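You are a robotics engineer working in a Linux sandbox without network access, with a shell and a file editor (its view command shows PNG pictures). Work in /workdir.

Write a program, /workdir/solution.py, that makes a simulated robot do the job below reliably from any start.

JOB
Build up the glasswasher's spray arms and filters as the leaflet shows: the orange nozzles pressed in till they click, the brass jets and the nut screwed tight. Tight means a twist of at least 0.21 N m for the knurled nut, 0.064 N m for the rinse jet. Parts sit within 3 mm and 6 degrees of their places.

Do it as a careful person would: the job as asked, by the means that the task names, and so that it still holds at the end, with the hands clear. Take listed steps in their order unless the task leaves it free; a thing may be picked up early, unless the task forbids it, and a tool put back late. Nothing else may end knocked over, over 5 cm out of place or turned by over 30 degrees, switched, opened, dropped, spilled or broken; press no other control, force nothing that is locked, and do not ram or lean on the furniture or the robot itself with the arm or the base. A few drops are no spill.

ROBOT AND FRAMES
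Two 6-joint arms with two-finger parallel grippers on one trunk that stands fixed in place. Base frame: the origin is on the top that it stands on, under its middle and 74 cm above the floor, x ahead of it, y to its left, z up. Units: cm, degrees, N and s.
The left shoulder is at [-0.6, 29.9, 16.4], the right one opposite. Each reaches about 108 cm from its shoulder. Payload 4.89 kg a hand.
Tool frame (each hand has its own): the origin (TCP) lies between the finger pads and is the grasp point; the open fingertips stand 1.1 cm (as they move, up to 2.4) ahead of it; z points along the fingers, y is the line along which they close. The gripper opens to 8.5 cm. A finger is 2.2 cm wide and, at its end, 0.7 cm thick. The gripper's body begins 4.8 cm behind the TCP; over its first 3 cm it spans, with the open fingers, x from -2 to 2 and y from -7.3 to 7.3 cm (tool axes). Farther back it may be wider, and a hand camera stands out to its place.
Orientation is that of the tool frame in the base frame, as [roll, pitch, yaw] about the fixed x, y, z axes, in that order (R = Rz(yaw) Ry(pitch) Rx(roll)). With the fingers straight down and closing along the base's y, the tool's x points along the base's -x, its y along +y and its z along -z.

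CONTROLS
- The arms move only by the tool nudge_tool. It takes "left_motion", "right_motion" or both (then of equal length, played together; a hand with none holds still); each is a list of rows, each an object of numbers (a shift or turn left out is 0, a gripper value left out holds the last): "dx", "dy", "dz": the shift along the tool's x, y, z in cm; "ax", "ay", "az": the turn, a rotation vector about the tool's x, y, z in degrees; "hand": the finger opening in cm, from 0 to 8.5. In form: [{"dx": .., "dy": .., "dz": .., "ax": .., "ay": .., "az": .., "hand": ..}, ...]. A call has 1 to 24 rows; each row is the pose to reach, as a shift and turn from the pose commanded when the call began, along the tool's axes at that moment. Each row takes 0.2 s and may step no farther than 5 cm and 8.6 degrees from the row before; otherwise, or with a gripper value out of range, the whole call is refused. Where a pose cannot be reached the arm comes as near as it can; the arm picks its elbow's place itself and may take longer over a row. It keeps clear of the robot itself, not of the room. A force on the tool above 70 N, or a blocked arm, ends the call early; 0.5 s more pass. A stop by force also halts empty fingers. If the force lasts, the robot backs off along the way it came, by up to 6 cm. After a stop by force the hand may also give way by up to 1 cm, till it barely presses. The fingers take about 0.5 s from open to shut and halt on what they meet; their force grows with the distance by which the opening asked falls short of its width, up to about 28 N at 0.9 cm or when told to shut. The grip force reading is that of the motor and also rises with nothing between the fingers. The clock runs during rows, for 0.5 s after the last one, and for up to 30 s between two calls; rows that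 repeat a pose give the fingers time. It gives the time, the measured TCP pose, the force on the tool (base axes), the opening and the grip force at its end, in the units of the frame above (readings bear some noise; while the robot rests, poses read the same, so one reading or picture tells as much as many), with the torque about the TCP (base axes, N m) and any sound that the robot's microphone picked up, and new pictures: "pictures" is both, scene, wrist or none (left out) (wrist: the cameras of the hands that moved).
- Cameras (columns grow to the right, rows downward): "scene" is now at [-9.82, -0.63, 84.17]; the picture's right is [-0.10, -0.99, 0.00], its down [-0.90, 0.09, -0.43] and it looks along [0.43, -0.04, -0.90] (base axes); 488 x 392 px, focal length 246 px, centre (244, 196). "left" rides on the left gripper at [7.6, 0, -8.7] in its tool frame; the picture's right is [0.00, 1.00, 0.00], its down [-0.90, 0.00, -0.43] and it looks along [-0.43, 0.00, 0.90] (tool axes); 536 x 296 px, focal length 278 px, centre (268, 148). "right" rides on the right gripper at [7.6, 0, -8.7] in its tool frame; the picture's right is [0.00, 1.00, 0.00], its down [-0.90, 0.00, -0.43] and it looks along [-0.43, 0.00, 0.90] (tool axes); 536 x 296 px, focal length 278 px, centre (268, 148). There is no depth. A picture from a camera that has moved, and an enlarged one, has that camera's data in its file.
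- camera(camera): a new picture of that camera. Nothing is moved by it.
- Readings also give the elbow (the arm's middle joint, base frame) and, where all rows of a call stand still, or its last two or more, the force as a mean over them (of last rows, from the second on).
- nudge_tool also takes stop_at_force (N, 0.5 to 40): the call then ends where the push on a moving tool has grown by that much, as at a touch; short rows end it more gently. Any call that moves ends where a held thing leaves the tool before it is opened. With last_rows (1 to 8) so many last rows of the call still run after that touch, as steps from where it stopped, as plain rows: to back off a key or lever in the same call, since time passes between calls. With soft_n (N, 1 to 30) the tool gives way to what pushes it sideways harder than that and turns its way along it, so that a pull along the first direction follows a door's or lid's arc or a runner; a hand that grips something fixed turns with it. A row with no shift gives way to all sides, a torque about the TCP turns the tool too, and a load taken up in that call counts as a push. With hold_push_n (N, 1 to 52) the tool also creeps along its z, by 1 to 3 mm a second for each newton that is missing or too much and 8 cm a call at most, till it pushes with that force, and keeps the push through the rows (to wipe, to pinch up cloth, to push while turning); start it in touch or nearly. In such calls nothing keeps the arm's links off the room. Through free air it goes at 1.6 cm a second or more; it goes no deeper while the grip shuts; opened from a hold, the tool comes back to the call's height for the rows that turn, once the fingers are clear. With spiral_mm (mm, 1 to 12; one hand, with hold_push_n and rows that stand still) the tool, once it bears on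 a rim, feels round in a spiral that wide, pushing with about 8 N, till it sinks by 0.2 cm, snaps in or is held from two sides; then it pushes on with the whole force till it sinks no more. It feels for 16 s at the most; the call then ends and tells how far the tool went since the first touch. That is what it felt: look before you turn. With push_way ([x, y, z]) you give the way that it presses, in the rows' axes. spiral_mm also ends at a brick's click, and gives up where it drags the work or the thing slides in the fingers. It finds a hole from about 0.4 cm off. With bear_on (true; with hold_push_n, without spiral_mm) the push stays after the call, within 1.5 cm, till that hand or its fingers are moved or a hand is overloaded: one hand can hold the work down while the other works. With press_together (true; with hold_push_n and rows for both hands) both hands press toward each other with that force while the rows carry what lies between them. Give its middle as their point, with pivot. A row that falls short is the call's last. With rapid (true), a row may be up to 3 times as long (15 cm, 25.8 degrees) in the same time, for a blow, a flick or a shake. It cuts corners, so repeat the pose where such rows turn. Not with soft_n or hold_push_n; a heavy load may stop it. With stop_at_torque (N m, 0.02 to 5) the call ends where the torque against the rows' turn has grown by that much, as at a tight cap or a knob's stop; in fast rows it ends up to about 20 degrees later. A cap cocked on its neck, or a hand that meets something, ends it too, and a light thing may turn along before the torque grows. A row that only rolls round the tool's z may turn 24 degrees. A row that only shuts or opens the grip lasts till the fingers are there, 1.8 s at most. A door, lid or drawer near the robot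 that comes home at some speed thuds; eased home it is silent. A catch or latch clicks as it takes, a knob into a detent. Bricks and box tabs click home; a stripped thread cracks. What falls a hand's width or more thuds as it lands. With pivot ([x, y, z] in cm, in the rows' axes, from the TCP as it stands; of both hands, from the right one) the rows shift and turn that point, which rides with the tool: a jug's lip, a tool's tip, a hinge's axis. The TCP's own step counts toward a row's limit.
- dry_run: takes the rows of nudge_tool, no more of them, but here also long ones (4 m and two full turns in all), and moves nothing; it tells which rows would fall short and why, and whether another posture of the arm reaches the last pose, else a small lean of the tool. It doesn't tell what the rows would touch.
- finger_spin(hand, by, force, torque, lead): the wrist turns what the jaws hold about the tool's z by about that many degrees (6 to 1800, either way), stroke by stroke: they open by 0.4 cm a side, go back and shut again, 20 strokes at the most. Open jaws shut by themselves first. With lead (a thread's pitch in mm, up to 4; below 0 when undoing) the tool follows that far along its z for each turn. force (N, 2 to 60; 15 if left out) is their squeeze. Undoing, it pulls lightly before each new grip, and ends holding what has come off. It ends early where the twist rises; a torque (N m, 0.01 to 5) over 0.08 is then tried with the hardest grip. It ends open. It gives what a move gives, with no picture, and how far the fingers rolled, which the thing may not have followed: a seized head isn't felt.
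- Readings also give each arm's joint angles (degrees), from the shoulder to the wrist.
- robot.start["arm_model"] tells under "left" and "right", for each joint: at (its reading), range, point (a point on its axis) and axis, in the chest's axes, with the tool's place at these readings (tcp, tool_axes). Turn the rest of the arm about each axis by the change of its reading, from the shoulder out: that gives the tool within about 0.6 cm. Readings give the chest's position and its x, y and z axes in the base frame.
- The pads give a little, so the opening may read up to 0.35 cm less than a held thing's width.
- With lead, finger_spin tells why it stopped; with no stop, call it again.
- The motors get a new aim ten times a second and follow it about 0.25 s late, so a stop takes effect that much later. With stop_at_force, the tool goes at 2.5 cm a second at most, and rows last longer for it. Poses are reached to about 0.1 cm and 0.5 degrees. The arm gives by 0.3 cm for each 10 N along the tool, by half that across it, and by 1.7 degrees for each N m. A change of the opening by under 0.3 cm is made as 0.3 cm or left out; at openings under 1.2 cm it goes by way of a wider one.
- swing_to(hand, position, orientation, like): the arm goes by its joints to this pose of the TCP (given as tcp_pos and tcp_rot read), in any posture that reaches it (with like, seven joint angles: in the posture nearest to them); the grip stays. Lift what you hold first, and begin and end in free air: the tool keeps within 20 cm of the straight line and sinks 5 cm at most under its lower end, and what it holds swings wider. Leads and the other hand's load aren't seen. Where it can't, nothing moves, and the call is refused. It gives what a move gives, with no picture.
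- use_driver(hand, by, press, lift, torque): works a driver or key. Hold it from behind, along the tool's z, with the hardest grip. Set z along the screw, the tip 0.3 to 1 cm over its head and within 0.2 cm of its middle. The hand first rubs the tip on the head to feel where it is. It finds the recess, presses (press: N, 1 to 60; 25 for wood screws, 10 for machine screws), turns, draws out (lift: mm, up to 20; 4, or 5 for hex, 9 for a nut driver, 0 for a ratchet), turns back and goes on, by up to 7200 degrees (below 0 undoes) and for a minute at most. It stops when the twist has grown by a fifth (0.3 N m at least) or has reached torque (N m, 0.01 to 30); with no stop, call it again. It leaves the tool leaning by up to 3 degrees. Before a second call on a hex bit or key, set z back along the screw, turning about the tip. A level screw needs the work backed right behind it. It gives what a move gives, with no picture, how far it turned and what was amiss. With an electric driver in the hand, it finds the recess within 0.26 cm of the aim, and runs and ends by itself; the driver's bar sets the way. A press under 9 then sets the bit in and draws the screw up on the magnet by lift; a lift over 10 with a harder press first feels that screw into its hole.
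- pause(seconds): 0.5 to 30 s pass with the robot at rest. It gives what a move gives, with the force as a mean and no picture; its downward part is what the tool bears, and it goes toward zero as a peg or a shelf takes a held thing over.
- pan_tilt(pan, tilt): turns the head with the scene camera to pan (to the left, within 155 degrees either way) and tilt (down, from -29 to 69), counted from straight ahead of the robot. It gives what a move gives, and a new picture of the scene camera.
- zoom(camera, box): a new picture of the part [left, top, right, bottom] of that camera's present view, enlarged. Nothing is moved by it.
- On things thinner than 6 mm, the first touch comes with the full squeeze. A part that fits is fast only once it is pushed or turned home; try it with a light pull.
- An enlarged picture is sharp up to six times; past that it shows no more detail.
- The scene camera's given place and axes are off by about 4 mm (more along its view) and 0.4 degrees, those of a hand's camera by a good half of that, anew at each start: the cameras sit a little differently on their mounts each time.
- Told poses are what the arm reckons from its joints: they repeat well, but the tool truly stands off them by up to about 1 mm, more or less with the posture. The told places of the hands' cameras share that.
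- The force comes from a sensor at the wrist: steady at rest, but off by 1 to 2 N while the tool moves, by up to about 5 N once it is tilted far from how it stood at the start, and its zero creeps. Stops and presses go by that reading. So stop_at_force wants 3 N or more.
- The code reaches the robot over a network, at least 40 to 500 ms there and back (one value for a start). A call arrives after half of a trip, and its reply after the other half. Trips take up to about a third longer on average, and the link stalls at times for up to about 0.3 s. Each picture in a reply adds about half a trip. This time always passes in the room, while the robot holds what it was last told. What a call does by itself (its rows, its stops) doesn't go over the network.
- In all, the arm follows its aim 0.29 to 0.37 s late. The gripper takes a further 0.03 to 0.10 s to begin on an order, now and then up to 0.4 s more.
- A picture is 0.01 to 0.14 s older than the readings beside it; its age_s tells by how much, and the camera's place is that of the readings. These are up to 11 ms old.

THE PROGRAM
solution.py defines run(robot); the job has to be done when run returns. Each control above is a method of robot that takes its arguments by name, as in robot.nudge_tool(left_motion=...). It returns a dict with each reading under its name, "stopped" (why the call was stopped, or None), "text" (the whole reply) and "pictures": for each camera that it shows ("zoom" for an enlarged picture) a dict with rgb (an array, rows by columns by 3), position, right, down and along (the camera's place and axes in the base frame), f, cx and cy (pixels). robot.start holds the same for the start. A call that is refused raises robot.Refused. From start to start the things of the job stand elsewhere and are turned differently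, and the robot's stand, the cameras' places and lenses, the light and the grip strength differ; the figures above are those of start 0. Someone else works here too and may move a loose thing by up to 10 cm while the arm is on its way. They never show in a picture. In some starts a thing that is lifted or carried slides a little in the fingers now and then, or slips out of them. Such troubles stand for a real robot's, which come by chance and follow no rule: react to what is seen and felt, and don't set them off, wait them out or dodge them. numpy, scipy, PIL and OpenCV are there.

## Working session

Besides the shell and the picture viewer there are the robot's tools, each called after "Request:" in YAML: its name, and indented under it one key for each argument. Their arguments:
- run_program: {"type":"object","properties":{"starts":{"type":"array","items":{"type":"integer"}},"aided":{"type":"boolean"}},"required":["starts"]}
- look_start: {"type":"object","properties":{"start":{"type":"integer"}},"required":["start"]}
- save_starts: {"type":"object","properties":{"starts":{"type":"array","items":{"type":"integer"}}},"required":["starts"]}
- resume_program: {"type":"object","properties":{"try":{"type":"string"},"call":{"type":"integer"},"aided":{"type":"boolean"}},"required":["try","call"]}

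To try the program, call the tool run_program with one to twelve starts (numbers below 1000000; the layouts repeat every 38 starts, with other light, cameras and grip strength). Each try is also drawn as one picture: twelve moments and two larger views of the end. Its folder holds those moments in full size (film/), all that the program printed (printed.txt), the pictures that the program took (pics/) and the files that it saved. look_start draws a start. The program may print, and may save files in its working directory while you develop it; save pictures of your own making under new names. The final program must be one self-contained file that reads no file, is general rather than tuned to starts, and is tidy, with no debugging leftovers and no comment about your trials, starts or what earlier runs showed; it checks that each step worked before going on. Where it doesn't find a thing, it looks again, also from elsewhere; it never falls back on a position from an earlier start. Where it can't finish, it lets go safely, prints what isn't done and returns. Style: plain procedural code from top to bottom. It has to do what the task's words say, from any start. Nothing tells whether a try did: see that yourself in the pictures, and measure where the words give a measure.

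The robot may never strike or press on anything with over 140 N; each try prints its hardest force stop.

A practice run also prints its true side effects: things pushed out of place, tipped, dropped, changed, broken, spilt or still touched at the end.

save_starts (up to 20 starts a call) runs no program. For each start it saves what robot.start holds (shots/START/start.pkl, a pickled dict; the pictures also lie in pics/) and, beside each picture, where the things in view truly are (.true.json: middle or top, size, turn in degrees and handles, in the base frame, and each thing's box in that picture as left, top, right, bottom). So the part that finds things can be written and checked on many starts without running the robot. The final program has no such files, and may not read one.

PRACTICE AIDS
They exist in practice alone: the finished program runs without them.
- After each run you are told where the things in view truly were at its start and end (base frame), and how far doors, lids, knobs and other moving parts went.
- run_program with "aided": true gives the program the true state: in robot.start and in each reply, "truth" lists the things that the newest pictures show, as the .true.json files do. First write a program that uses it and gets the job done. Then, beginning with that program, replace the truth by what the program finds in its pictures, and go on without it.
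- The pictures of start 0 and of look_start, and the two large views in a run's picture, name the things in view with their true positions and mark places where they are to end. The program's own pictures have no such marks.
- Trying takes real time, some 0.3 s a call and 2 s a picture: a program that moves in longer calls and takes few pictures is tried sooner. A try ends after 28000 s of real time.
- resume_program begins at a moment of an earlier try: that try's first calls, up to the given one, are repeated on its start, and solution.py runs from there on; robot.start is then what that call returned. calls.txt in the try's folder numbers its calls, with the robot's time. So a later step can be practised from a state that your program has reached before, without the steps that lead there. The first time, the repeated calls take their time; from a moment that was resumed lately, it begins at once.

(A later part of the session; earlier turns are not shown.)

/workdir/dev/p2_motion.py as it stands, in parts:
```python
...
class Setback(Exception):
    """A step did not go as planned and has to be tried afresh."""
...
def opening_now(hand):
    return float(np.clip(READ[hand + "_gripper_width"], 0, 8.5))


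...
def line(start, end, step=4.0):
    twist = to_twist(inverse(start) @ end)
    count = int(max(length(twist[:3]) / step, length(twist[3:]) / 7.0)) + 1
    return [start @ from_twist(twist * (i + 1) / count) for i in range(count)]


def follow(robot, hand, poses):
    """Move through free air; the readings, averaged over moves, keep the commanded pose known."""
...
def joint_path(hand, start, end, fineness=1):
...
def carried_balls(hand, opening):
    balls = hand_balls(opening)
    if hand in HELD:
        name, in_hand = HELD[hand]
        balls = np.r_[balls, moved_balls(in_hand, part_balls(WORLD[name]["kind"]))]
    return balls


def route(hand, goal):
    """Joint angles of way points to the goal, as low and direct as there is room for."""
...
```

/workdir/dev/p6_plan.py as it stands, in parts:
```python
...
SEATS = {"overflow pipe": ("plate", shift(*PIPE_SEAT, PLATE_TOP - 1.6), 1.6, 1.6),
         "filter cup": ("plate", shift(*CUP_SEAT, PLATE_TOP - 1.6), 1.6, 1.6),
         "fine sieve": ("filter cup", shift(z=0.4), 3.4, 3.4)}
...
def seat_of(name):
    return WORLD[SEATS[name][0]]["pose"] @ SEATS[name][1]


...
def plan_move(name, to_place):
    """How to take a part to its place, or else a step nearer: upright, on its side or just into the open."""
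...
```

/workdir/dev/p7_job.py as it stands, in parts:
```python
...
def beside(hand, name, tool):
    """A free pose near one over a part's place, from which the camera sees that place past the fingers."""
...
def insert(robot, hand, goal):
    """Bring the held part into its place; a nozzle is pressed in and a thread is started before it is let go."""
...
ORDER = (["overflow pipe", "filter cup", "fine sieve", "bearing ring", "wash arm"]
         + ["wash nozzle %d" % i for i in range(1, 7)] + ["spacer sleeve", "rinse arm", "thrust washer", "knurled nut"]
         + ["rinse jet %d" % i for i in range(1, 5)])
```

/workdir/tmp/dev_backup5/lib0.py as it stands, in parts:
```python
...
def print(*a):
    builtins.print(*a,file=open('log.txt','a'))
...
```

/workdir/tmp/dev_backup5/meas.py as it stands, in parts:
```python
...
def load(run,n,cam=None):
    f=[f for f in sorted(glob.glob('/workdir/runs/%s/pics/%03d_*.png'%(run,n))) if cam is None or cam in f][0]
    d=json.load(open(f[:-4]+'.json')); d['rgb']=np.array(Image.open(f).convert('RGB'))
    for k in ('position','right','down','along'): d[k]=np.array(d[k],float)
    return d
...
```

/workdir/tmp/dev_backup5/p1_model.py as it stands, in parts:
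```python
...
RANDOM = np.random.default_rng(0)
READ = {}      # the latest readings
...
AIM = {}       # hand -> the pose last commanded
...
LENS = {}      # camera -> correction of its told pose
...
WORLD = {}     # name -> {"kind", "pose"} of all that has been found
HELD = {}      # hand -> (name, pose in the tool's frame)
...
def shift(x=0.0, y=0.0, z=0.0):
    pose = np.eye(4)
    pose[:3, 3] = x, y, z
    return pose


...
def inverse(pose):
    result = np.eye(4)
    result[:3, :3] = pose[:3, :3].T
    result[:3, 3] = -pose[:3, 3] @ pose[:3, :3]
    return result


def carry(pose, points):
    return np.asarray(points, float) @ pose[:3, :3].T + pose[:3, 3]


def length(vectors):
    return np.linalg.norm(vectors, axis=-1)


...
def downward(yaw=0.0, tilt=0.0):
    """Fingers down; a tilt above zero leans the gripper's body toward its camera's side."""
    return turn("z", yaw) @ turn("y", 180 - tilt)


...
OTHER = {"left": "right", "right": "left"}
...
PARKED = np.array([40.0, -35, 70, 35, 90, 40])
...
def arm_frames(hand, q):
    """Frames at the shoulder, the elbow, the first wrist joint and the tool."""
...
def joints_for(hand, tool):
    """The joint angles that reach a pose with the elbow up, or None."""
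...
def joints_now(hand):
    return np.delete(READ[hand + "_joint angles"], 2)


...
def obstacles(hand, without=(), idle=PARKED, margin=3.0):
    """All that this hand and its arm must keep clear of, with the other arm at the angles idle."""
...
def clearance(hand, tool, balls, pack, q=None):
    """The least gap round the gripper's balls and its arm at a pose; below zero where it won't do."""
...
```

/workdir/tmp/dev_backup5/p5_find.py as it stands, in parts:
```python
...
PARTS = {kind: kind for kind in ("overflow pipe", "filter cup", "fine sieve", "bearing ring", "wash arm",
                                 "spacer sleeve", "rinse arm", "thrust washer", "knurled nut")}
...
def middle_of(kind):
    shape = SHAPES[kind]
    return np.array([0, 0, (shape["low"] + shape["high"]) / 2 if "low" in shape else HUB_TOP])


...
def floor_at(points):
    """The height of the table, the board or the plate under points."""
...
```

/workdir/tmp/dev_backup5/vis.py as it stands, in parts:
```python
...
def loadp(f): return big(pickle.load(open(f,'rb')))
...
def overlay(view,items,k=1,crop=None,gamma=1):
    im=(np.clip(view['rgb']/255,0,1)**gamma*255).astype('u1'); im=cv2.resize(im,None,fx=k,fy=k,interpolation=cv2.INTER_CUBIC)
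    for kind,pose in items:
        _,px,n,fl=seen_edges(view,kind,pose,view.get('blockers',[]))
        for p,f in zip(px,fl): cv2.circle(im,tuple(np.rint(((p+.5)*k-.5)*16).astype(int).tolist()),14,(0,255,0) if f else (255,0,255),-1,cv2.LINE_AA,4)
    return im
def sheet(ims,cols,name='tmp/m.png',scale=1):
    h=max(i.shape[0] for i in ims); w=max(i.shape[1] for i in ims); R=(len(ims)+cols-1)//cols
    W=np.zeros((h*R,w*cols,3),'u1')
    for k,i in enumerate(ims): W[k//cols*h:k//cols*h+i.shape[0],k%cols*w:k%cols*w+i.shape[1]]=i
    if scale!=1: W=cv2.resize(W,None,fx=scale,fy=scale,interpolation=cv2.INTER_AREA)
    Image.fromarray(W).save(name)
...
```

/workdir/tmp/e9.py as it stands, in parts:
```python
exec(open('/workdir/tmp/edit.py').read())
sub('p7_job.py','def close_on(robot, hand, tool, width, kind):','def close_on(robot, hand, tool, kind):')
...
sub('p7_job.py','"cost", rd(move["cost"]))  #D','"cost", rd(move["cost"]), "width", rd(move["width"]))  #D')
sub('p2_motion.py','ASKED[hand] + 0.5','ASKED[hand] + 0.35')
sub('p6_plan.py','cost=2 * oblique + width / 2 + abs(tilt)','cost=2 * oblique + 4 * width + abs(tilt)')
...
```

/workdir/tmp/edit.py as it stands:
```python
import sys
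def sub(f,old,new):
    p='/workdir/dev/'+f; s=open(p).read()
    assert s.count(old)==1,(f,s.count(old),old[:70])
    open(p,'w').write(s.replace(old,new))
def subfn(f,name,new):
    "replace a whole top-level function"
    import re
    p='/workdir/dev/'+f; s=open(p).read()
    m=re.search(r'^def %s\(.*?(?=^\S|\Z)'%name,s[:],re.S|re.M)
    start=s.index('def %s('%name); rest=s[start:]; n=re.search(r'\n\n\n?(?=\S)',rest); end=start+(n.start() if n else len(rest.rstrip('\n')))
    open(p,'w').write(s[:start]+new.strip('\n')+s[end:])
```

Request:
run_program:
  starts: [40,42,43,46,47,48]
  aided: true

```text
start 40: the program ran to its end; ended at 2451 s after 900 calls; force stops 0; side effects: none; picture: runs/042_start40/film.png
truly, at the start (base frame, cm): sump plate middle [33.3, 1.0, 8.9], turned -90.0 degrees; filter cup middle [49.2, -24.9, 1.9], turned 166.0 degrees; fine sieve middle [33.7, -24.7, 3.3], turned -117.0 degrees; overflow pipe middle [42.7, -17.9, 5.7], turned -88.0 degrees; wash arm middle [30.5, 21.5, 2.4], turned 0.0 degrees; spacer sleeve middle [45.9, -33.7, 1.7], turned -96.0 degrees; rinse arm middle [33.7, 29.0, 2.2], turned -4.0 degrees; thrust washer middle [43.2, -41.5, 0.5], turned -90.0 degrees; knurled nut middle [16.6, -13.7, 2.2], turned -15.0 degrees; spray arm leaflet middle [56.4, 1.0, 13.3], turned -90.0 degrees; blue parts board middle [30.5, 1.0, 1.4], turned -90.0 degrees
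truly, at the end (base frame, cm): sump plate middle [33.2, 1.1, 8.9], turned -90.0 degrees; filter cup middle [28.1, 10.6, 4.9], turned -59.0 degrees; fine sieve middle [28.2, 10.6, 5.5], turned -57.0 degrees; overflow pipe middle [26.6, -10.4, 7.5], turned -74.0 degrees; bearing ring middle [33.2, 1.1, 7.1], turned -109.0 degrees; wash arm middle [33.3, 1.1, 8.8], turned -90.0 degrees; spacer sleeve middle [33.2, 1.1, 11.1], turned -51.0 degrees; rinse arm middle [33.2, 1.1, 13.2], turned 0.0 degrees; thrust washer middle [33.2, 1.1, 14.6], turned -31.0 degrees; knurled nut middle [33.2, 1.1, 16.1], turned -23.0 degrees; wash nozzle middle [33.2, 8.7, 9.4], turned 158.0 degrees; wash nozzle middle [33.2, 5.6, 9.5], turned 85.0 degrees; wash nozzle middle [33.2, 11.8, 9.4], turned 11.0 degrees; wash nozzle middle [33.3, -6.5, 9.5], turned -116.0 degrees; wash nozzle middle [33.3, -3.4, 9.5], turned 13.0 degrees; rinse jet middle [22.7, 1.2, 14.0], turned 124.0 degrees
wash nozzle 1: the wash nozzle has moved
All parts are in their places.

start 42: the program ran to its end; ended at 5837 s after 2234 calls; force stops 0; side effects: wa nozzle on the floor; picture: runs/042_start42/film.png
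truly, at the start (base frame, cm): sump plate middle [33.3, 1.0, 8.9], turned -90.0 degrees; filter cup middle [33.2, -37.8, 1.9], turned -32.0 degrees; fine sieve middle [36.7, -28.3, 3.3], turned 38.0 degrees; overflow pipe middle [42.5, -17.6, 5.7], turned -123.0 degrees; bearing ring middle [49.7, -38.9, 0.5], turned -27.0 degrees; wash arm middle [29.2, 19.7, 2.4], turned 177.0 degrees; spacer sleeve middle [46.8, -30.1, 1.1], turned 69.0 degrees; rinse arm middle [33.9, 26.2, 2.2], turned 177.0 degrees; spray arm leaflet middle [56.0, 1.5, 13.3], turned -91.0 degrees; blue parts board middle [30.5, 1.0, 1.4], turned -90.0 degrees
truly, at the end (base frame, cm): sump plate middle [33.3, 1.0, 8.9], turned -90.0 degrees; filter cup middle [28.1, 10.5, 4.9], turned 2.0 degrees; fine sieve middle [28.1, 10.4, 5.5], turned 99.0 degrees; overflow pipe middle [26.8, -10.5, 7.5], turned -110.0 degrees; bearing ring middle [33.4, 1.0, 7.1], turned -26.0 degrees; wash arm middle [33.3, 1.0, 8.8], turned 90.0 degrees; spacer sleeve middle [46.8, -30.1, 1.1], turned 69.0 degrees; rinse arm middle [33.9, 26.2, 2.2], turned 177.0 degrees; thrust washer middle [19.7, -38.6, 0.5], turned 89.0 degrees; knurled nut middle [23.7, -30.9, 2.2], turned -55.0 degrees; wash nozzle middle [33.3, 5.5, 9.6], turned -117.0 degrees; wash nozzle middle [33.3, -3.5, 9.5], turned 23.0 degrees; wash nozzle middle [33.3, -9.6, 9.5], turned 118.0 degrees; wash nozzle middle [33.3, -6.6, 9.5], turned 89.0 degrees; wash nozzle middle [33.3, 8.6, 9.5], turned -49.0 degrees; rinse jet middle [12.6, 0.6, 1.0], turned -88.0 degrees
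truly, parts that move: pizza box right front ear turns from 90 (shut) to 0 (open) degrees: -0 at the start, -0 to -0 on the way, -0 at the end; pizza box inner wall turns from 90 (shut) to 0 (open) degrees: 0 at the start, 0 to 0 on the way, 0 at the end; pizza box left front ear turns from 90 (shut) to 0 (open) degrees: -0 at the start, -0 to -0 on the way, -0 at the end; pizza box left side turns from 90 (shut) to 0 (open) degrees: 0 at the start, 0 to 0 on the way, 0 at the end; pizza box wall top turns from 90 (shut) to 0 (open) degrees: 0 at the start, 0 to 0 on the way, 0 at the end
wash nozzle 2: the wash nozzle slipped from the fingers
wash nozzle 4: the wash nozzle slipped from the fingers
wash nozzle 4: the wash nozzle slipped from the fingers
wash nozzle 4: the wash nozzle slipped from the fingers
wash nozzle 4: the wash nozzle is not where it was
wash nozzle 6: the wash nozzle is nowhere to be seen
wash nozzle 6: the wash nozzle is nowhere to be seen
wash nozzle 6: the wash nozzle is nowhere to be seen
wash nozzle 6: the wash nozzle is nowhere to be seen
wash nozzle 6: the wash nozzle is nowhere to be seen
wash nozzle 6: the wash nozzle is nowhere to be seen
wash nozzle 6: the wash nozzle is nowhere to be seen
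wash nozzle 6: the wash nozzle is nowhere to be seen
Not done: wash nozzle 6, spacer sleeve, rinse arm, thrust washer, knurled nut, rinse jet 1, rinse jet 2, rinse jet 3, rinse jet 4, the last check

start 43: the program ran to its end; ended at 2652 s after 1010 calls; force stops 0; side effects: none; picture: runs/042_start43/film.png
truly, at the start (base frame, cm): sump plate middle [33.3, 1.0, 8.9], turned -90.0 degrees; filter cup middle [33.4, -37.2, 2.5], turned 8.0 degrees; fine sieve middle [44.4, -33.5, 3.3], turned 171.0 degrees; overflow pipe middle [39.5, -16.8, 5.7], turned -90.0 degrees; bearing ring middle [35.7, -22.4, 1.7], turned 61.0 degrees; wash arm middle [39.1, 33.9, 2.4], turned -179.0 degrees; rinse arm middle [29.9, 21.4, 2.2], turned -9.0 degrees; knurled nut middle [9.7, -19.1, 1.0], turned -48.0 degrees; spray arm leaflet middle [56.1, 2.6, 13.3], turned -91.0 degrees; blue parts board middle [30.5, 1.0, 1.4], turned -90.0 degrees
truly, at the end (base frame, cm): sump plate middle [33.3, 1.0, 8.9], turned -90.0 degrees; filter cup middle [28.0, 10.5, 4.9], turned 85.0 degrees; fine sieve middle [28.0, 10.5, 5.5], turned -100.0 degrees; overflow pipe middle [26.7, -10.5, 7.5], turned -76.0 degrees; bearing ring middle [33.3, 1.0, 7.1], turned 89.0 degrees; wash arm middle [33.3, 1.0, 8.8], turned -90.0 degrees; spacer sleeve middle [33.3, 1.1, 11.1], turned 90.0 degrees; rinse arm middle [33.2, 1.0, 13.2], turned 0.0 degrees; thrust washer middle [33.2, 1.0, 14.6], turned 28.0 degrees; knurled nut middle [33.3, 1.0, 16.1], turned -74.0 degrees; wash nozzle middle [33.3, 5.5, 9.6], turned -94.0 degrees; wash nozzle middle [33.3, -3.5, 9.5], turned 85.0 degrees; wash nozzle middle [33.3, 8.6, 9.5], turned 2.0 degrees; wash nozzle middle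 [33.2, 11.7, 9.4], turned -10.0 degrees; wash nozzle middle [33.3, -6.6, 9.5], turned -57.0 degrees; rinse jet middle [22.7, 0.9, 14.0], turned -69.0 degrees
wash nozzle 1: the fingers missed the wash nozzle
All parts are in their places.

start 46: the program ran to its end; ended at 2555 s after 1022 calls; force stops 0; side effects: none; picture: runs/042_start46/film.png
truly, at the start (base frame, cm): sump plate middle [33.3, 1.0, 8.9], turned -90.0 degrees; filter cup middle [49.2, -30.3, 1.9], turned 58.0 degrees; overflow pipe middle [37.4, -16.5, 5.7], turned -62.0 degrees; bearing ring middle [32.3, -18.5, 1.7], turned -90.0 degrees; wash arm middle [26.4, 21.1, 2.4], turned 1.0 degrees; spacer sleeve middle [33.1, -40.4, 1.1], turned -147.0 degrees; rinse arm middle [26.8, 31.3, 2.2], turned -169.0 degrees; thrust washer middle [41.7, -31.8, 1.7], turned -179.0 degrees; wash nozzle middle [14.6, -3.9, 0.8], turned 12.0 degrees; wash nozzle middle [10.6, 0.3, 0.8], turned -58.0 degrees; wash nozzle middle [10.7, -7.9, 0.8], turned 128.0 degrees; spray arm leaflet middle [56.2, 1.2, 13.3], turned -91.0 degrees; blue parts board middle [30.5, 1.0, 1.4], turned -90.0 degrees
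truly, at the end (base frame, cm): sump plate middle [33.3, 1.1, 8.9], turned -90.0 degrees; filter cup middle [28.1, 10.6, 4.9], turned 117.0 degrees; fine sieve middle [28.1, 10.7, 5.5], turned 55.0 degrees; overflow pipe middle [26.7, -10.4, 7.5], turned -78.0 degrees; bearing ring middle [33.2, 1.1, 7.1], turned -58.0 degrees; wash arm middle [33.3, 1.0, 8.8], turned -90.0 degrees; spacer sleeve middle [33.2, 1.1, 11.1], turned -131.0 degrees; rinse arm middle [33.3, 1.1, 13.2], turned 180.0 degrees; thrust washer middle [33.3, 1.0, 14.6], turned -134.0 degrees; knurled nut middle [33.3, 1.1, 16.1], turned -130.0 degrees; wash nozzle middle [33.3, 5.5, 9.5], turned 91.0 degrees; wash nozzle middle [33.3, 8.6, 9.6], turned 34.0 degrees; wash nozzle middle [33.3, 11.7, 9.5], turned -104.0 degrees; wash nozzle middle [33.2, -6.5, 9.4], turned 28.0 degrees; wash nozzle middle [33.3, -3.4, 9.5], turned -44.0 degrees; rinse jet middle [43.8, 1.0, 14.0], turned -49.0 degrees
All parts are in their places.

start 47: the program ran to its end; ended at 2653 s after 1005 calls; force stops 0; side effects: none; picture: runs/042_start47/film.png
truly, at the start (base frame, cm): sump plate middle [33.3, 1.0, 8.9], turned -90.0 degrees; filter cup middle [41.8, -37.4, 1.9], turned 172.0 degrees; fine sieve middle [39.5, -22.5, 3.3], turned -90.0 degrees; overflow pipe middle [42.9, -17.8, 5.7], turned -88.0 degrees; bearing ring middle [24.9, -44.5, 0.5], turned -154.0 degrees; wash arm middle [27.1, 22.7, 2.4], turned 179.0 degrees; spacer sleeve middle [32.7, -40.4, 1.1], turned 66.0 degrees; rinse arm middle [30.6, 34.9, 2.2], turned -179.0 degrees; thrust washer middle [39.6, -28.4, 1.7], turned 49.0 degrees; knurled nut middle [21.6, -25.4, 2.2], turned -5.0 degrees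; spray arm leaflet middle [56.4, 1.0, 13.3], turned -90.0 degrees; blue parts board middle [30.5, 1.0, 1.4], turned -90.0 degrees
truly, at the end (base frame, cm): sump plate middle [33.3, 1.0, 8.9], turned -90.0 degrees; filter cup middle [28.1, 10.6, 4.9], turned -112.0 degrees; fine sieve middle [28.1, 10.6, 5.5], turned -45.0 degrees; overflow pipe middle [26.7, -10.5, 7.5], turned -73.0 degrees; bearing ring middle [33.3, 1.0, 7.1], turned -155.0 degrees; wash arm middle [33.3, 1.0, 8.8], turned 90.0 degrees; spacer sleeve middle [33.3, 1.0, 11.1], turned 83.0 degrees; rinse arm middle [33.3, 1.0, 13.2], turned 180.0 degrees; thrust washer middle [33.2, 1.1, 14.6], turned 93.0 degrees; knurled nut middle [33.3, 1.0, 16.1], turned -88.0 degrees; wash nozzle middle [33.3, -3.5, 9.5], turned 10.0 degrees; wash nozzle middle [33.2, -6.6, 9.5], turned -41.0 degrees; wash nozzle middle [33.3, 5.5, 9.5], turned 7.0 degrees; wash nozzle middle [33.4, 11.7, 9.4], turned 39.0 degrees; wash nozzle middle [33.3, 8.6, 9.5], turned 73.0 degrees; rinse jet middle [39.1, 1.0, 14.0], turned 149.0 degrees
bearing ring: the bearing ring has moved
All parts are in their places.

start 48: the program ran to its end; ended at 2704 s after 990 calls; force stops 0; side effects: none; picture: runs/042_start48/film.png
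truly, at the start (base frame, cm): sump plate middle [33.3, 1.0, 8.9], turned -90.0 degrees; filter cup middle [33.4, -18.3, 3.1], turned -33.0 degrees; overflow pipe middle [43.4, -16.8, 5.7], turned 179.0 degrees; bearing ring middle [42.5, -44.4, 0.5], turned -151.0 degrees; wash arm middle [30.5, 21.5, 2.4], turned 0.0 degrees; spacer sleeve middle [35.5, -26.7, 2.3], turned 86.0 degrees; rinse arm middle [30.5, 29.0, 2.2], turned 0.0 degrees; thrust washer middle [56.9, -25.4, 0.5], turned -27.0 degrees; knurled nut middle [11.7, -20.7, 1.0], turned 35.0 degrees; spray arm leaflet middle [56.4, 1.0, 13.3], turned -88.0 degrees; blue parts board middle [30.5, 1.0, 1.4], turned -90.0 degrees
truly, at the end (base frame, cm): sump plate middle [33.3, 1.1, 8.9], turned -90.0 degrees; filter cup middle [28.1, 10.6, 4.9], turned -4.0 degrees; fine sieve middle [28.1, 10.6, 5.5], turned -105.0 degrees; overflow pipe middle [26.6, -10.4, 7.5], turned 164.0 degrees; bearing ring middle [33.3, 1.1, 7.1], turned -136.0 degrees; wash arm middle [33.3, 1.1, 8.8], turned -90.0 degrees; spacer sleeve middle [33.3, 1.1, 11.1], turned 102.0 degrees; rinse arm middle [33.3, 1.1, 13.2], turned -1.0 degrees; thrust washer middle [33.2, 1.0, 14.6], turned -42.0 degrees; knurled nut middle [33.3, 1.1, 16.1], turned -4.0 degrees; wash nozzle middle [33.3, 11.7, 9.4], turned 28.0 degrees; wash nozzle middle [33.2, -6.5, 9.5], turned 57.0 degrees; wash nozzle middle [33.3, -3.4, 9.5], turned -25.0 degrees; wash nozzle middle [33.3, 5.6, 9.5], turned 90.0 degrees; wash nozzle middle [33.3, 8.7, 9.5], turned 12.0 degrees; rinse jet middle [43.8, 0.9, 14.0], turned 160.0 degrees
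wash nozzle 6: the wash nozzle slipped from the fingers
All parts are in their places.
```

```bash
cd /workdir; n=$(grep -n "CHECKPOINT.*wash arm" runs/042_start42/log.txt | head -1 | cut -d: -f1); tail -n +$n runs/042_start42/log.txt | grep -vE "refit|in place|line up|  at|survey plate" | sed -E "s/'(spacer|rinse|thrust|knurled)[a-z 0-9]*': \[[^]]*\],? ?//g" | cut -c1-260 | head -120
```

```text
[434] == CHECKPOINT 182 wash arm
[450] located wash nozzle 1 [12.21, 18.28, 0.8] 90.0 0.96
[450] PLAN wash nozzle 1 right [21.12, 19.72, 1.98] lean 90.0 slant 0.0 0.0 spare 1.2 cost 7.94 width 1.61
[454] again [-0.0, -0.01, 0.03, 0.18, 0.0, -0.0] 0.96
[461]   shut 1.61
[473] set down -0.02
[493] located wash nozzle 1 [21.01, 19.53, 1.98] 90.0 0.9
[493] PLAN wash nozzle 1 left [21.0, 19.5, 2.08] lean 0.0 slant 40.0 50.0 spare 1.2 cost 4.13 width 1.6
[505] again [-0.01, 0.0, -0.1, 0.22, 0.08, -0.0] 0.9
[512]   shut 1.61
[524] hold [-0.05, 0.06, 0.01, -0.06, 0.06, -0.0] 0.97
[532] set down 0.03
[553] located wash nozzle 1 [21.09, 19.4, 2.33] 0.0 0.93
[553] PLAN wash nozzle 1 right final lean 0.0 slant 0.0 0.0 spare 1.2 cost 1.19 width 1.6
[558] again [-0.01, -0.03, 0.0, -0.0, 0.0, 0.0] 0.94
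[564]   shut 1.61
[574] hold [0.09, 0.0, 0.05, 0.14, 0.17, -0.0] 0.85
[606]    send right 10 None {} |  ['heard: snap']
[606]   worked 0.93:-0 0.80:1 0.67:0 0.57:3 0.42:3 0.35:6 0.24:7 -0.06:2 snap
[612] == CHECKPOINT 256 wash nozzle 1
[630] located wash nozzle 2 [16.71, -27.59, 1.98] 90.0 0.9
[630] PLAN wash nozzle 2 left [31.63, -33.21, 1.98] lean 90.0 slant 0.0 0.0 spare 1.2 cost 11.16 width 1.64
[643] again [-0.01, 0.02, -0.02, 0.27, 0.06, 0.0] 0.92
[650]   shut 1.56
[684] set down -0.02
[696] located wash nozzle 2 [31.49, -33.07, 1.98] 90.0 0.93
[696] PLAN wash nozzle 2 right [31.5, -33.0, 2.08] lean 0.0 slant 40.0 50.0 spare 1.2 cost 5.54 width 1.6
[712] again [-0.01, -0.04, 0.05, -0.13, 0.06, 0.0] 0.9
[718]   shut 1.56
[724]    send right 22 None {} | stopped in row 10 (right hand): the held thing left the tool; the commanded pose is now th ['heard: thud', 'stopped in row 10 (right hand): the held thing left the tool; the commanded pose is now the measured one']
[724] SETBACK wash nozzle 2 the wash nozzle slipped from the fingers 
[727]    send right 10 None {'stop_at_force': 15} |  ['heard: thud, thud, thud']
[732] survey {'wash nozzle 2': [14.0, 6.2, 0.8, 0.94], 'wash nozzle 3': [10.7, -21.7, 0.8, 0.97], 'wash nozzle 4': [10.6, -9.9, 0.8, 0.93], 'wash nozzle 5': [15.7, -31.5, 0.8, 0.91], 'wash nozzle 6': None, }
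[759] located wash nozzle 2 [13.88, 6.16, 0.8] 90.0 0.91
[759] PLAN wash nozzle 2 left [21.0, 19.5, 2.08] lean 0.0 slant 40.0 50.0 spare 1.2 cost 5.27 width 1.6
[765] again [-0.0, -0.02, -0.03, 0.25, -0.02, -0.0] 0.95
[772]   shut 1.61
[784] hold [0.25, 0.05, 0.02, -1.12, 0.78, -0.0] 0.82
[792] set down 0.08
[811] located wash nozzle 2 [21.02, 19.35, 2.33] 0.0 0.93
[811] PLAN wash nozzle 2 right final lean 0.0 slant 0.0 0.0 spare 1.2 cost 1.23 width 1.6
[817] again [-0.02, 0.02, 0.0, -0.0, 0.01, 0.0] 0.94
[824]   shut 1.56
[829] hold [-0.02, 0.01, -0.08, 0.12, 0.02, -0.0] 0.87
[858]    send right 10 None {} |  ['heard: snap']
[858]   worked 0.94:-0 0.80:0 0.67:2 0.59:3 0.44:3 0.37:5 0.09:2 snap
[864] == CHECKPOINT 358 wash nozzle 2
[877] located wash nozzle 3 [10.69, -21.73, 0.8] 90.0 0.92
[877] PLAN wash nozzle 3 right [31.5, -33.0, 2.08] lean 0.0 slant 40.0 50.0 spare 1.2 cost 4.43 width 1.6
[884] again [-0.0, -0.01, 0.06, -0.0, -0.01, -0.0] 0.99
[891]   shut 1.61
[905] hold [-0.15, 0.02, -0.17, -0.63, -0.03, 0.0] 0.94
[913] set down -0.02
[935] located wash nozzle 3 [31.45, -33.02, 2.33] 0.0 0.92
[935] PLAN wash nozzle 3 left final lean 0.0 slant 0.0 0.0 spare 1.2 cost 1.1 width 1.6
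[942] again [0.04, -0.04, 0.0, 0.01, 0.0, -0.0] 0.92
[949]   shut 1.61
[956] hold [-0.08, -0.05, 0.05, 0.14, 0.35, -0.0] 0.9
[993]    send left 10 None {} |  ['heard: snap']
[993]   worked 0.87:1 0.77:-0 0.64:0 0.51:2 0.46:3 0.22:4 0.17:5 0.11:5 -0.00:8 -0.32:3 snap
[999] == CHECKPOINT 414 wash nozzle 3
[1012] located wash nozzle 4 [10.54, -9.91, 0.8] 90.0 0.93
[1012] PLAN wash nozzle 4 right [32.75, -19.49, 1.98] lean 90.0 slant 0.0 0.0 spare 1.2 cost 9.98 width 1.65
[1027] again [-0.0, -0.03, -0.01, 0.21, -0.0, -0.0] 0.97
[1034]   shut 1.61
[1056] set down 0.0
[1070] located wash nozzle 4 [32.99, -19.06, 1.98] 90.0 0.92
[1070] PLAN wash nozzle 4 right [33.0, -19.5, 2.08] lean 0.0 slant 40.0 50.0 spare 1.2 cost 3.98 width 1.6
[1076] again [-0.0, 0.01, 0.09, 0.49, -0.0, 0.0] 0.95
[1082]   shut 1.56
[1094]    send right 22 None {} | stopped in row 16 (right hand): the held thing left the tool; the commanded pose is now th ['stopped in row 16 (right hand): the held thing left the tool; the commanded pose is now the measured one']
[1094] SETBACK wash nozzle 4 the wash nozzle slipped from the fingers 
[1105] survey {'wash nozzle 4': [32.0, -18.4, 2.0, 0.9], 'wash nozzle 5': [15.6, -31.5, 0.8, 0.91], 'wash nozzle 6': None, }
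[1130] resync left [-0.02, 0.26, -0.12, -0.2, 0.0, -0.3]
[1134] located wash nozzle 4 [31.95, -18.4, 1.98] 90.0 0.88
[1134] PLAN wash nozzle 4 left [33.19, -31.67, 1.98] lean 90.0 slant 0.0 0.0 spare 1.2 cost 8.99 width 1.68
[1147] again [-0.01, 0.01, -0.04, 0.05, 0.01, -0.0] 0.92
[1154]   shut 1.56
[1172] set down -0.03
[1185] located wash nozzle 4 [32.89, -31.49, 1.98] 90.0 0.91
[1185] PLAN wash nozzle 4 left [18.0, 30.0, 2.08] lean 0.0 slant 30.0 60.0 spare 1.2 cost 6.21 width 1.6
[1192] again [-0.0, 0.01, -0.12, -0.1, 0.01, 0.0] 0.9
[1198]   shut 1.56
[1214] hold [0.04, -0.04, 0.0, 0.1, -0.09, 0.0] 0.88
[1222] set down 0.03
[1249] located wash nozzle 4 [17.99, 29.93, 2.33] 0.0 0.94
[1249] PLAN wash nozzle 4 right final lean 0.0 slant 20.0 20.0 spare 1.2 cost 2.91 width 1.6
[1255] again [0.01, -0.05, 0.0, -0.03, -0.03, 0.0] 0.97
[1262]   shut 1.56
[1266]    send right 15 None {} | stopped in row 6 (right hand): the held thing left the tool; the commanded pose is now the ['stopped in row 6 (right hand): the held thing left the tool; the commanded pose is now the measured one']
[1266] SETBACK wash nozzle 4 the wash nozzle slipped from the fingers 
[1275] survey {'wash nozzle 4': [15.7, -31.5, 0.8, 0.91], 'wash nozzle 5': [23.2, 15.2, 2.0, 0.79], 'wash nozzle 6': None, }
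[1307] located wash nozzle 4 [15.65, -31.57, 0.8] 90.0 0.88
[1307] PLAN wash nozzle 4 left [31.63, -31.72, 1.98] lean 90.0 slant 30.0 30.0 spare 1.2 cost 19.54 width 2.3
[1315] again [-0.01, 0.08, 0.01, 0.25, 0.0, -0.0] 0.86
[1322]   shut 2.29
[1341] set down 0.01
[1364] located wash nozzle 4 [31.87, -31.27, 1.98] 90.0 0.96
[1364] PLAN wash nozzle 4 right [31.5, -30.0, 2.08] lean 0.0 slant 40.0 50.0 spare 1.2 cost 5.92 width 1.6
[1377] again [-0.01, -0.01, 0.01, -0.06, 0.1, 0.0] 0.89
[1384]   shut 1.61
[1395] hold [0.05, 0.05, -0.01, -0.22, 0.28, 0.0] 0.92
[1404] set down 0.02
[1420] resync left [-0.06, -0.27, -0.02, -0.1, -0.2, 0.2]
[1425] located wash nozzle 4 [31.45, -29.99, 2.33] 0.0 0.93
[1425] PLAN wash nozzle 4 left final lean 0.0 slant 0.0 0.0 spare 1.2 cost 1.78 width 1.6
[1433] again [0.02, -0.02, 0.01, 0.03, 0.04, -0.0] 0.91
[1440]   shut 1.61
[1445]    send left 22 None {} | stopped in row 8 (left hand): the held thing left the tool; the commanded pose is now the  ['heard: thud', 'stopped in row 8 (left hand): the held thing left the tool; the commanded pose is now the measured one']
[1445] SETBACK wash nozzle 4 the wash nozzle slipped from the fingers 
[1454] survey {'wash nozzle 4': [23.2, 15.2, 2.0, 0.79], 'wash nozzle 5': [31.5, -30.0, 2.3, 0.91], 'wash nozzle 6': None, }
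[1482] located wash nozzle 4 [23.01, 15.19, 1.98] 90.0 0.39
[1482] SETBACK wash nozzle 4 the wash nozzle is not where it was 
[1495] survey {'wash nozzle 4': None, 'wash nozzle 5': None, 'wash nozzle 6': [31.5, -30.0, 2.3, 0.91], }
[1526] located wash nozzle 4 [31.54, -30.02, 2.33] 0.0 0.92
[1526] PLAN wash nozzle 4 left final lean 0.0 slant 0.0 0.0 spare 1.2 cost 1.45 width 1.6
[1534] again [0.03, -0.04, 0.01, 0.06, 0.04, -0.0] 0.9
[1540]   shut 1.61
[1551] hold [-0.02, -0.04, 0.03, 0.16, 0.61, -0.0] 0.88
[1587]    send left 10 None {} |  ['heard: snap']
```

```bash
cd /workdir; cat > tmp/w.py <<'EOF'
import sys; ARG=sys.argv[1:]; __name__='x'
exec(open('/workdir/tmp/h.py').read())
def setq(hand,q,op): READ[hand+'_joint angles']=np.insert(q,2,0); READ[hand+'_gripper_width']=op
def moves(s):
    f='tmp/moves%d.pkl'%s
    if os.path.exists(f): return pickle.load(open(f,'rb'))
    load(s); out=[]
    for n in ORDER:
        if n not in WORLD: continue
        for k in range(4):
            m=plan_move(n,True)
            if not m: break
            out.append((pickle.loads(pickle.dumps(WORLD)),n,m)); WORLD[n]['pose']=m['goal']
            if m['final']: break
        WORLD[n]['pose']=seat_of(n)
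    pickle.dump(out,open(f,'wb')); return out
def carry_of(W,n,m):
    WORLD.clear(); WORLD.update(W); HELD.clear(); hand=m['hand']; HELD[hand]=n,inverse(m['grip'])
    start=shift(z=3)@m['pose']@m['grip']; setq(hand,joints_for(hand,start),m['width']); setq(OTHER[hand],PARKED,8.5); AIM[hand]=start
    goal=beside(hand,n,shift(z=SEATS[n][3])@m['goal']@m['grip']) if m['final'] else shift(z=3)@m['goal']@m['grip']
    return hand,joints_for(hand,goal)
if ARG and ARG[0]!='lib':
  rows=[]
  for s in map(int,ARG):
    for W,n,m in moves(s):
        hand,q=carry_of(W,n,m); t0=time.time()
        try: P=np.array([carry(p@HELD[hand][1],middle_of(PARTS[n])) for p in swing_poses(hand,q)] if 'swing_poses' in globals() else [carry(arm_frames(hand,x)[3]@HELD[hand][1],middle_of(PARTS[n])) for a,b in route(hand,q) for x in joint_path(hand,a,b,2)])
        except Setback: print('no way',s,n); continue
        h=P[:,2]-floor_at(P); rows.append((m['final'],len(P)*.2,h[:40].mean(),h.max(),length(np.diff(P,axis=0)).sum(),length(P[-1]-P[0]),np.abs(P[:,1]).max(),P[:,0].min(),time.time()-t0))
  R=np.array(rows,float); np.set_printoptions(precision=1,suppress=True); print('cols: secs meanh maxh pathlen direct |y|max xmin cpu')
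  for f in (0,1):
    r=R[R[:,0]==f][:,1:]; print('final' if f else 'regrasp',len(r))
    for p in (10,50,75,90,100): print('  ',p,np.percentile(r,p,axis=0))
EOF
python3 tmp/w.py 42 40 43
```

```text
Traceback (most recent call last):
  File "/workdir/tmp/w.py", line 25, in <module>
    for W,n,m in moves(s):
                 ~~~~~^^^
  File "/workdir/tmp/w.py", line 7, in moves
    load(s); out=[]
    ^^^^
NameError: name 'load' is not defined. Did you mean: 'loadp'?
```

View /workdir/runs/042_start42/film.png

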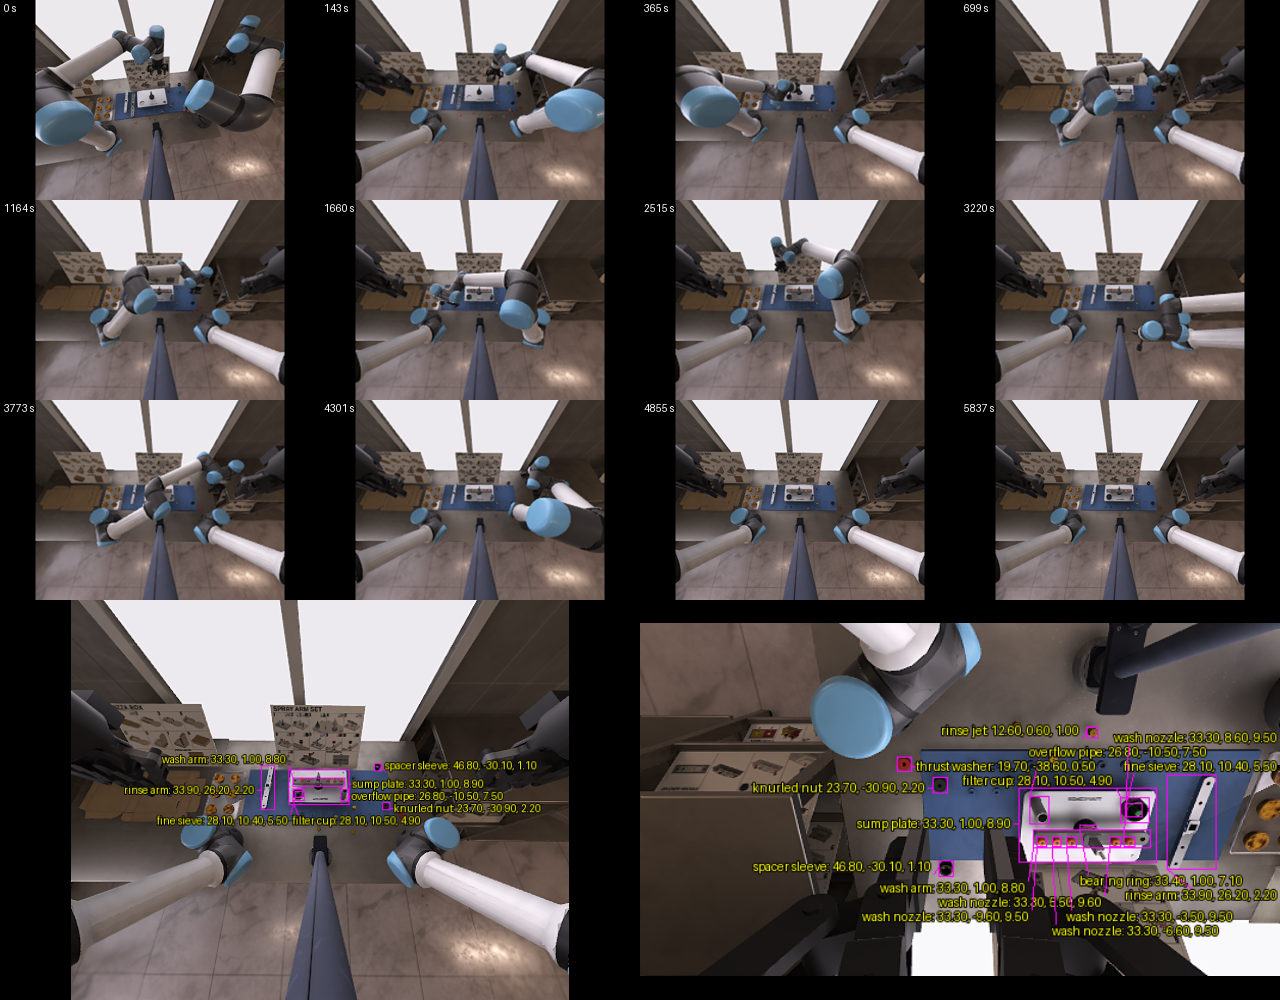

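```bash
cd /workdir; sed -i "s#^exec(open('/workdir/tmp/h.py').read())#exec(open('/workdir/tmp/h.py').read()); sys.argv=sys.argv[:1]; exec(open('/workdir/tmp/p.py').read())#" tmp/w.py; python3 tmp/w.py 42 40 43
```

```text
cols: secs meanh maxh pathlen direct |y|max xmin cpu
regrasp 29
   10 [ 4.2  3.9  4.5 12.5  3.5 19.5 11.   0. ]
   50 [ 8.4  6.6 10.1 27.9 12.7 30.  16.   0. ]
   75 [ 9.2  8.3 13.1 40.4 23.8 33.  20.   0. ]
   90 [12.9 14.  17.1 49.  28.6 33.1 30.   0.1]
   100 [ 34.   21.   23.5 113.2  34.6  33.5  32.1   0.1]
final 56
   10 [ 2.2  8.4 10.5 18.4 16.8 15.1 15.9  0. ]
   50 [ 4.4 11.6 15.8 37.8 29.3 23.4 28.1  0. ]
   75 [ 6.1 14.2 19.  48.6 38.9 31.5 30.4  0. ]
   90 [ 7.6 15.6 20.4 62.9 43.8 37.5 34.3  0. ]
   100 [ 24.8  29.9  37.3 116.8  49.   39.9  34.5   0.3]
```

```bash
cd /workdir; cat > tmp/e10.py <<'EOF'
exec(open('/workdir/tmp/edit.py').read())
subfn('p2_motion.py','route','''
def room_test(hand, goal):
    """A test of the poses on a way to these joint angles; near a cramped end it asks for less room."""
    balls, pack = carried_balls(hand, opening_now(hand)), obstacles(hand, idle=joints_now(OTHER[hand]))
    ends = [arm_frames(hand, q)[3] for q in (joints_now(hand), goal)]
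    gaps = [clearance(hand, tool, balls, pack, q) for tool, q in zip(ends, (joints_now(hand), goal))]

    def has_room(tool, q=None, margin=1.5):
        wanted = min(margin, *(gap - 0.2 + 0.15 * length((tool - end)[:3, 3]) for gap, end in zip(gaps, ends)))
        return clearance(hand, tool, balls, pack, q) >= wanted

    return has_room


def route(hand, goal):
    """Legs between joint angles that lead to the goal, as direct as there is room for."""
    has_room, ends = room_test(hand, goal), [joints_now(hand), goal]
    tools = [arm_frames(hand, q)[3] for q in ends]
    lowest = min(tool[2, 3] for tool in tools)
    for attempt in range(400):
        height = lowest + (3 * attempt if attempt < 9 else RANDOM.uniform(0, 32))
        stray = 0 if attempt < 9 else min(8.0, attempt / 10)
        ways = [shift(*RANDOM.normal(0, stray, 2), max(0, height - tool[2, 3])) @ tool for tool in tools]
        ways = [joints_for(hand, way) if length(way[:3, 3] - tool[:3, 3]) > 0.1 else q
                for way, tool, q in zip(ways, tools, ends)]
        if attempt >= 9 and attempt % 2:
            middle = shift(RANDOM.uniform(18, 42), RANDOM.uniform(-30, 30), max(height, 18))
            ways.insert(1, joints_for(hand, middle @ downward(RANDOM.uniform(-180, 180))))
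        ways = ends[:1] + [q for q in ways if q is not None] + ends[1:]
        legs = [(a, b) for a, b in zip(ways, ways[1:]) if np.abs(a - b).max() > 0]
        if all(has_room(arm_frames(hand, q)[3], q)
               for a, b in legs for q in RANDOM.permutation(joint_path(hand, a, b, 3))):
            return legs
    raise Setback("no free way for the %s arm" % hand)


def low_ways(hand, goal):
    """Ways to carry a part to these joint angles, straight or in an arc, and as low as there is room for."""
    balls, pack = carried_balls(hand, opening_now(hand)), obstacles(hand, idle=joints_now(OTHER[hand]))
    has_room, start = room_test(hand, goal), joints_now(hand)
    tools = [arm_frames(hand, q)[3] for q in (start, *joint_path(hand, start, goal, 2))]
    points = np.array([(tool @ HELD[hand][1])[:3, 3] for tool in tools])
    shares = np.linspace(0, 1, len(tools))[:, None]
    for bulge in ((0, 0, 0), (-7, 0, 0), (7, 0, 0), (0, -7, 0), (0, 7, 0)):
        track = (points[0] + shares * (points[-1] - points[0]) + np.sin(np.pi * shares) * bulge) * (1, 1, 0)
        level = [shift(*offset) @ tool for offset, tool in zip(track - points, tools)]
        heights = [next((z for z in range(3, 28) if clearance(hand, shift(z=z) @ tool, balls, pack) > 2.2), 28)
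                   for tool in level]
        heights = ndimage.grey_closing(ndimage.maximum_filter1d(heights, 3), 9)
        stops = [tools[0]] + [shift(z=z) @ tool for z, tool in zip(heights, level)] + [tools[-1]]
        poses = [pose for a, b in zip(stops, stops[1:]) for pose in line(a, b, 2.0)]
        if all(map(has_room, poses)):
            yield poses
''')
subfn('p2_motion.py','swing','''
def swing_poses(hand, goal):
    """The poses on a way to these joint angles; a part is carried slowly and low, so that it can't fall far."""
    poses = [arm_frames(hand, q)[3] for a, b in route(hand, goal) for q in joint_path(hand, a, b, 1 + (hand in HELD))]
    ways = [poses, *low_ways(hand, goal)] if hand in HELD else [poses]
    return min(ways, key=lambda way: sum(carry(pose, (0, 0, 2.4))[2] ** 2 for pose in way))


def swing(robot, hand, goal):
    poses = swing_poses(hand, goal)
    follow(robot, hand, line(AIM[hand], poses[0]) + poses[1:])
    if np.abs(joints_now(hand) - goal).max() > 8:
        raise Setback("the %s arm fell short" % hand)
''')
sub('p2_motion.py','''    def has_room(tool, q=None, margin=1.5):
        wanted = min(margin, *''','''    def has_room(tool, q=None):
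        wanted = min(1.5, *''')
EOF
python3 tmp/e10.py; python3 tmp/w.py 42 40 43
```

```text
cols: secs meanh maxh pathlen direct |y|max xmin cpu
regrasp 29
   10 [ 4.2  3.9  4.1  6.1  3.3 19.5 11.2  0.2]
   50 [ 6.8  4.3  5.1 19.3 12.7 30.  14.4  0.4]
   75 [ 8.   4.9  6.1 29.9 23.8 33.  19.5  0.4]
   90 [ 8.6  6.9  8.8 39.3 28.7 33.  30.   0.6]
   100 [14.4 18.2 33.7 63.1 34.6 33.1 32.1  1.1]
final 56
   10 [ 2.2  7.9 10.5 18.4 16.8 15.  15.7  0.2]
   50 [ 5.2  9.  15.  37.9 29.5 22.5 24.7  0.4]
   75 [ 6.6 10.1 15.7 45.2 39.8 31.4 30.2  0.5]
   90 [ 7.7 11.6 16.8 52.8 44.3 37.4 34.3  0.6]
   100 [10.8 22.1 25.4 81.1 49.  40.  34.5  0.8]
```

```bash
cd /workdir; ls runs/042_start42/loc_14* runs/042_start42/loc_1[5-9]*; grep -nE "wash nozzle [56]" runs/042_start42/log.txt | sed -n '8,26p' | sed -E "s/'(spacer|rinse|thrust|knurled)[a-z 0-9]*': \[[^]]*\],? ?//g" | cut -c1-160; cat > tmp/g5.py <<'EOF'
import sys; F=sys.argv[1:]; __name__='x'; exec(open('tmp/h.py').read())
ims=[]
for f in F:
    D=loadp(f); WORLD.clear(); WORLD.update(D['world']); LENS.update(D['lens']); n=D['name']
    for v in D['views']: ims.append(overlay(v,[(PARTS[n],WORLD[n]['pose'])],gamma=.7))
sheet(ims,2)
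EOF
python3 tmp/g5.py runs/042_start42/loc_1482.pkl
```

```text
runs/042_start42/loc_1482.pkl
runs/042_start42/loc_1606.pkl
runs/042_start42/loc_1835.pkl
runs/042_start42/loc_1854.pkl
runs/042_start42/loc_1872.pkl
runs/042_start42/loc_1881.pkl
runs/042_start42/loc_1891.pkl
runs/042_start42/loc_1908.pkl
204:[1638] located wash nozzle 5 [22.94, 15.1, 2.43] 134.78 0.96
205:[1638] PLAN wash nozzle 5 right [20.94, 19.72, 2.5] lean 115.0 slant 33.0 15.0 spare 0.6 cost 7.46 width 1.6
209:[1689] located wash nozzle 5 [21.06, 19.97, 1.98] 90.0 0.92
210:[1689] PLAN wash nozzle 5 left [21.0, 19.5, 2.08] lean 0.0 slant 40.0 50.0 spare 1.2 cost 4.21 width 1.6
215:[1752] located wash nozzle 5 [20.91, 19.33, 2.33] 0.0 0.94
216:[1752] PLAN wash nozzle 5 right final lean 0.0 slant 0.0 0.0 spare 1.2 cost 1.16 width 1.6
226:[1816] in place? wash nozzle 5 [0.09, -0.01, 0.02, -0.41, 1.01, -0.0] 0.96
227:[1816] == CHECKPOINT 741 wash nozzle 5
229:[1835] located wash nozzle 6 [31.83, -30.14, 2.39] 6.81 0.06
231:[1854] located wash nozzle 6 [25.23, 12.16, 1.97] 0.0 0.0
233:[1872] located wash nozzle 6 [32.49, -30.84, 0.21] 90.0 0.0
235:[1882] located wash nozzle 6 [33.28, -6.52, 9.53] 1.02 0.46
237:[1892] located wash nozzle 6 [33.3, -3.43, 9.59] 0.47 0.47
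239:[1909] located wash nozzle 6 [33.32, 5.55, 9.61] 0.24 0.48
240:[2377] SETBACK wash nozzle 6 the wash nozzle is nowhere to be seen 
242:[2387] survey {'wash nozzle 6': None, }
244:[2891] SETBACK wash nozzle 6 the wash nozzle is nowhere to be seen 
246:[2901] survey {'wash nozzle 6': None, }
247:[3391] SETBACK wash nozzle 6 the wash nozzle is nowhere to be seen 
```

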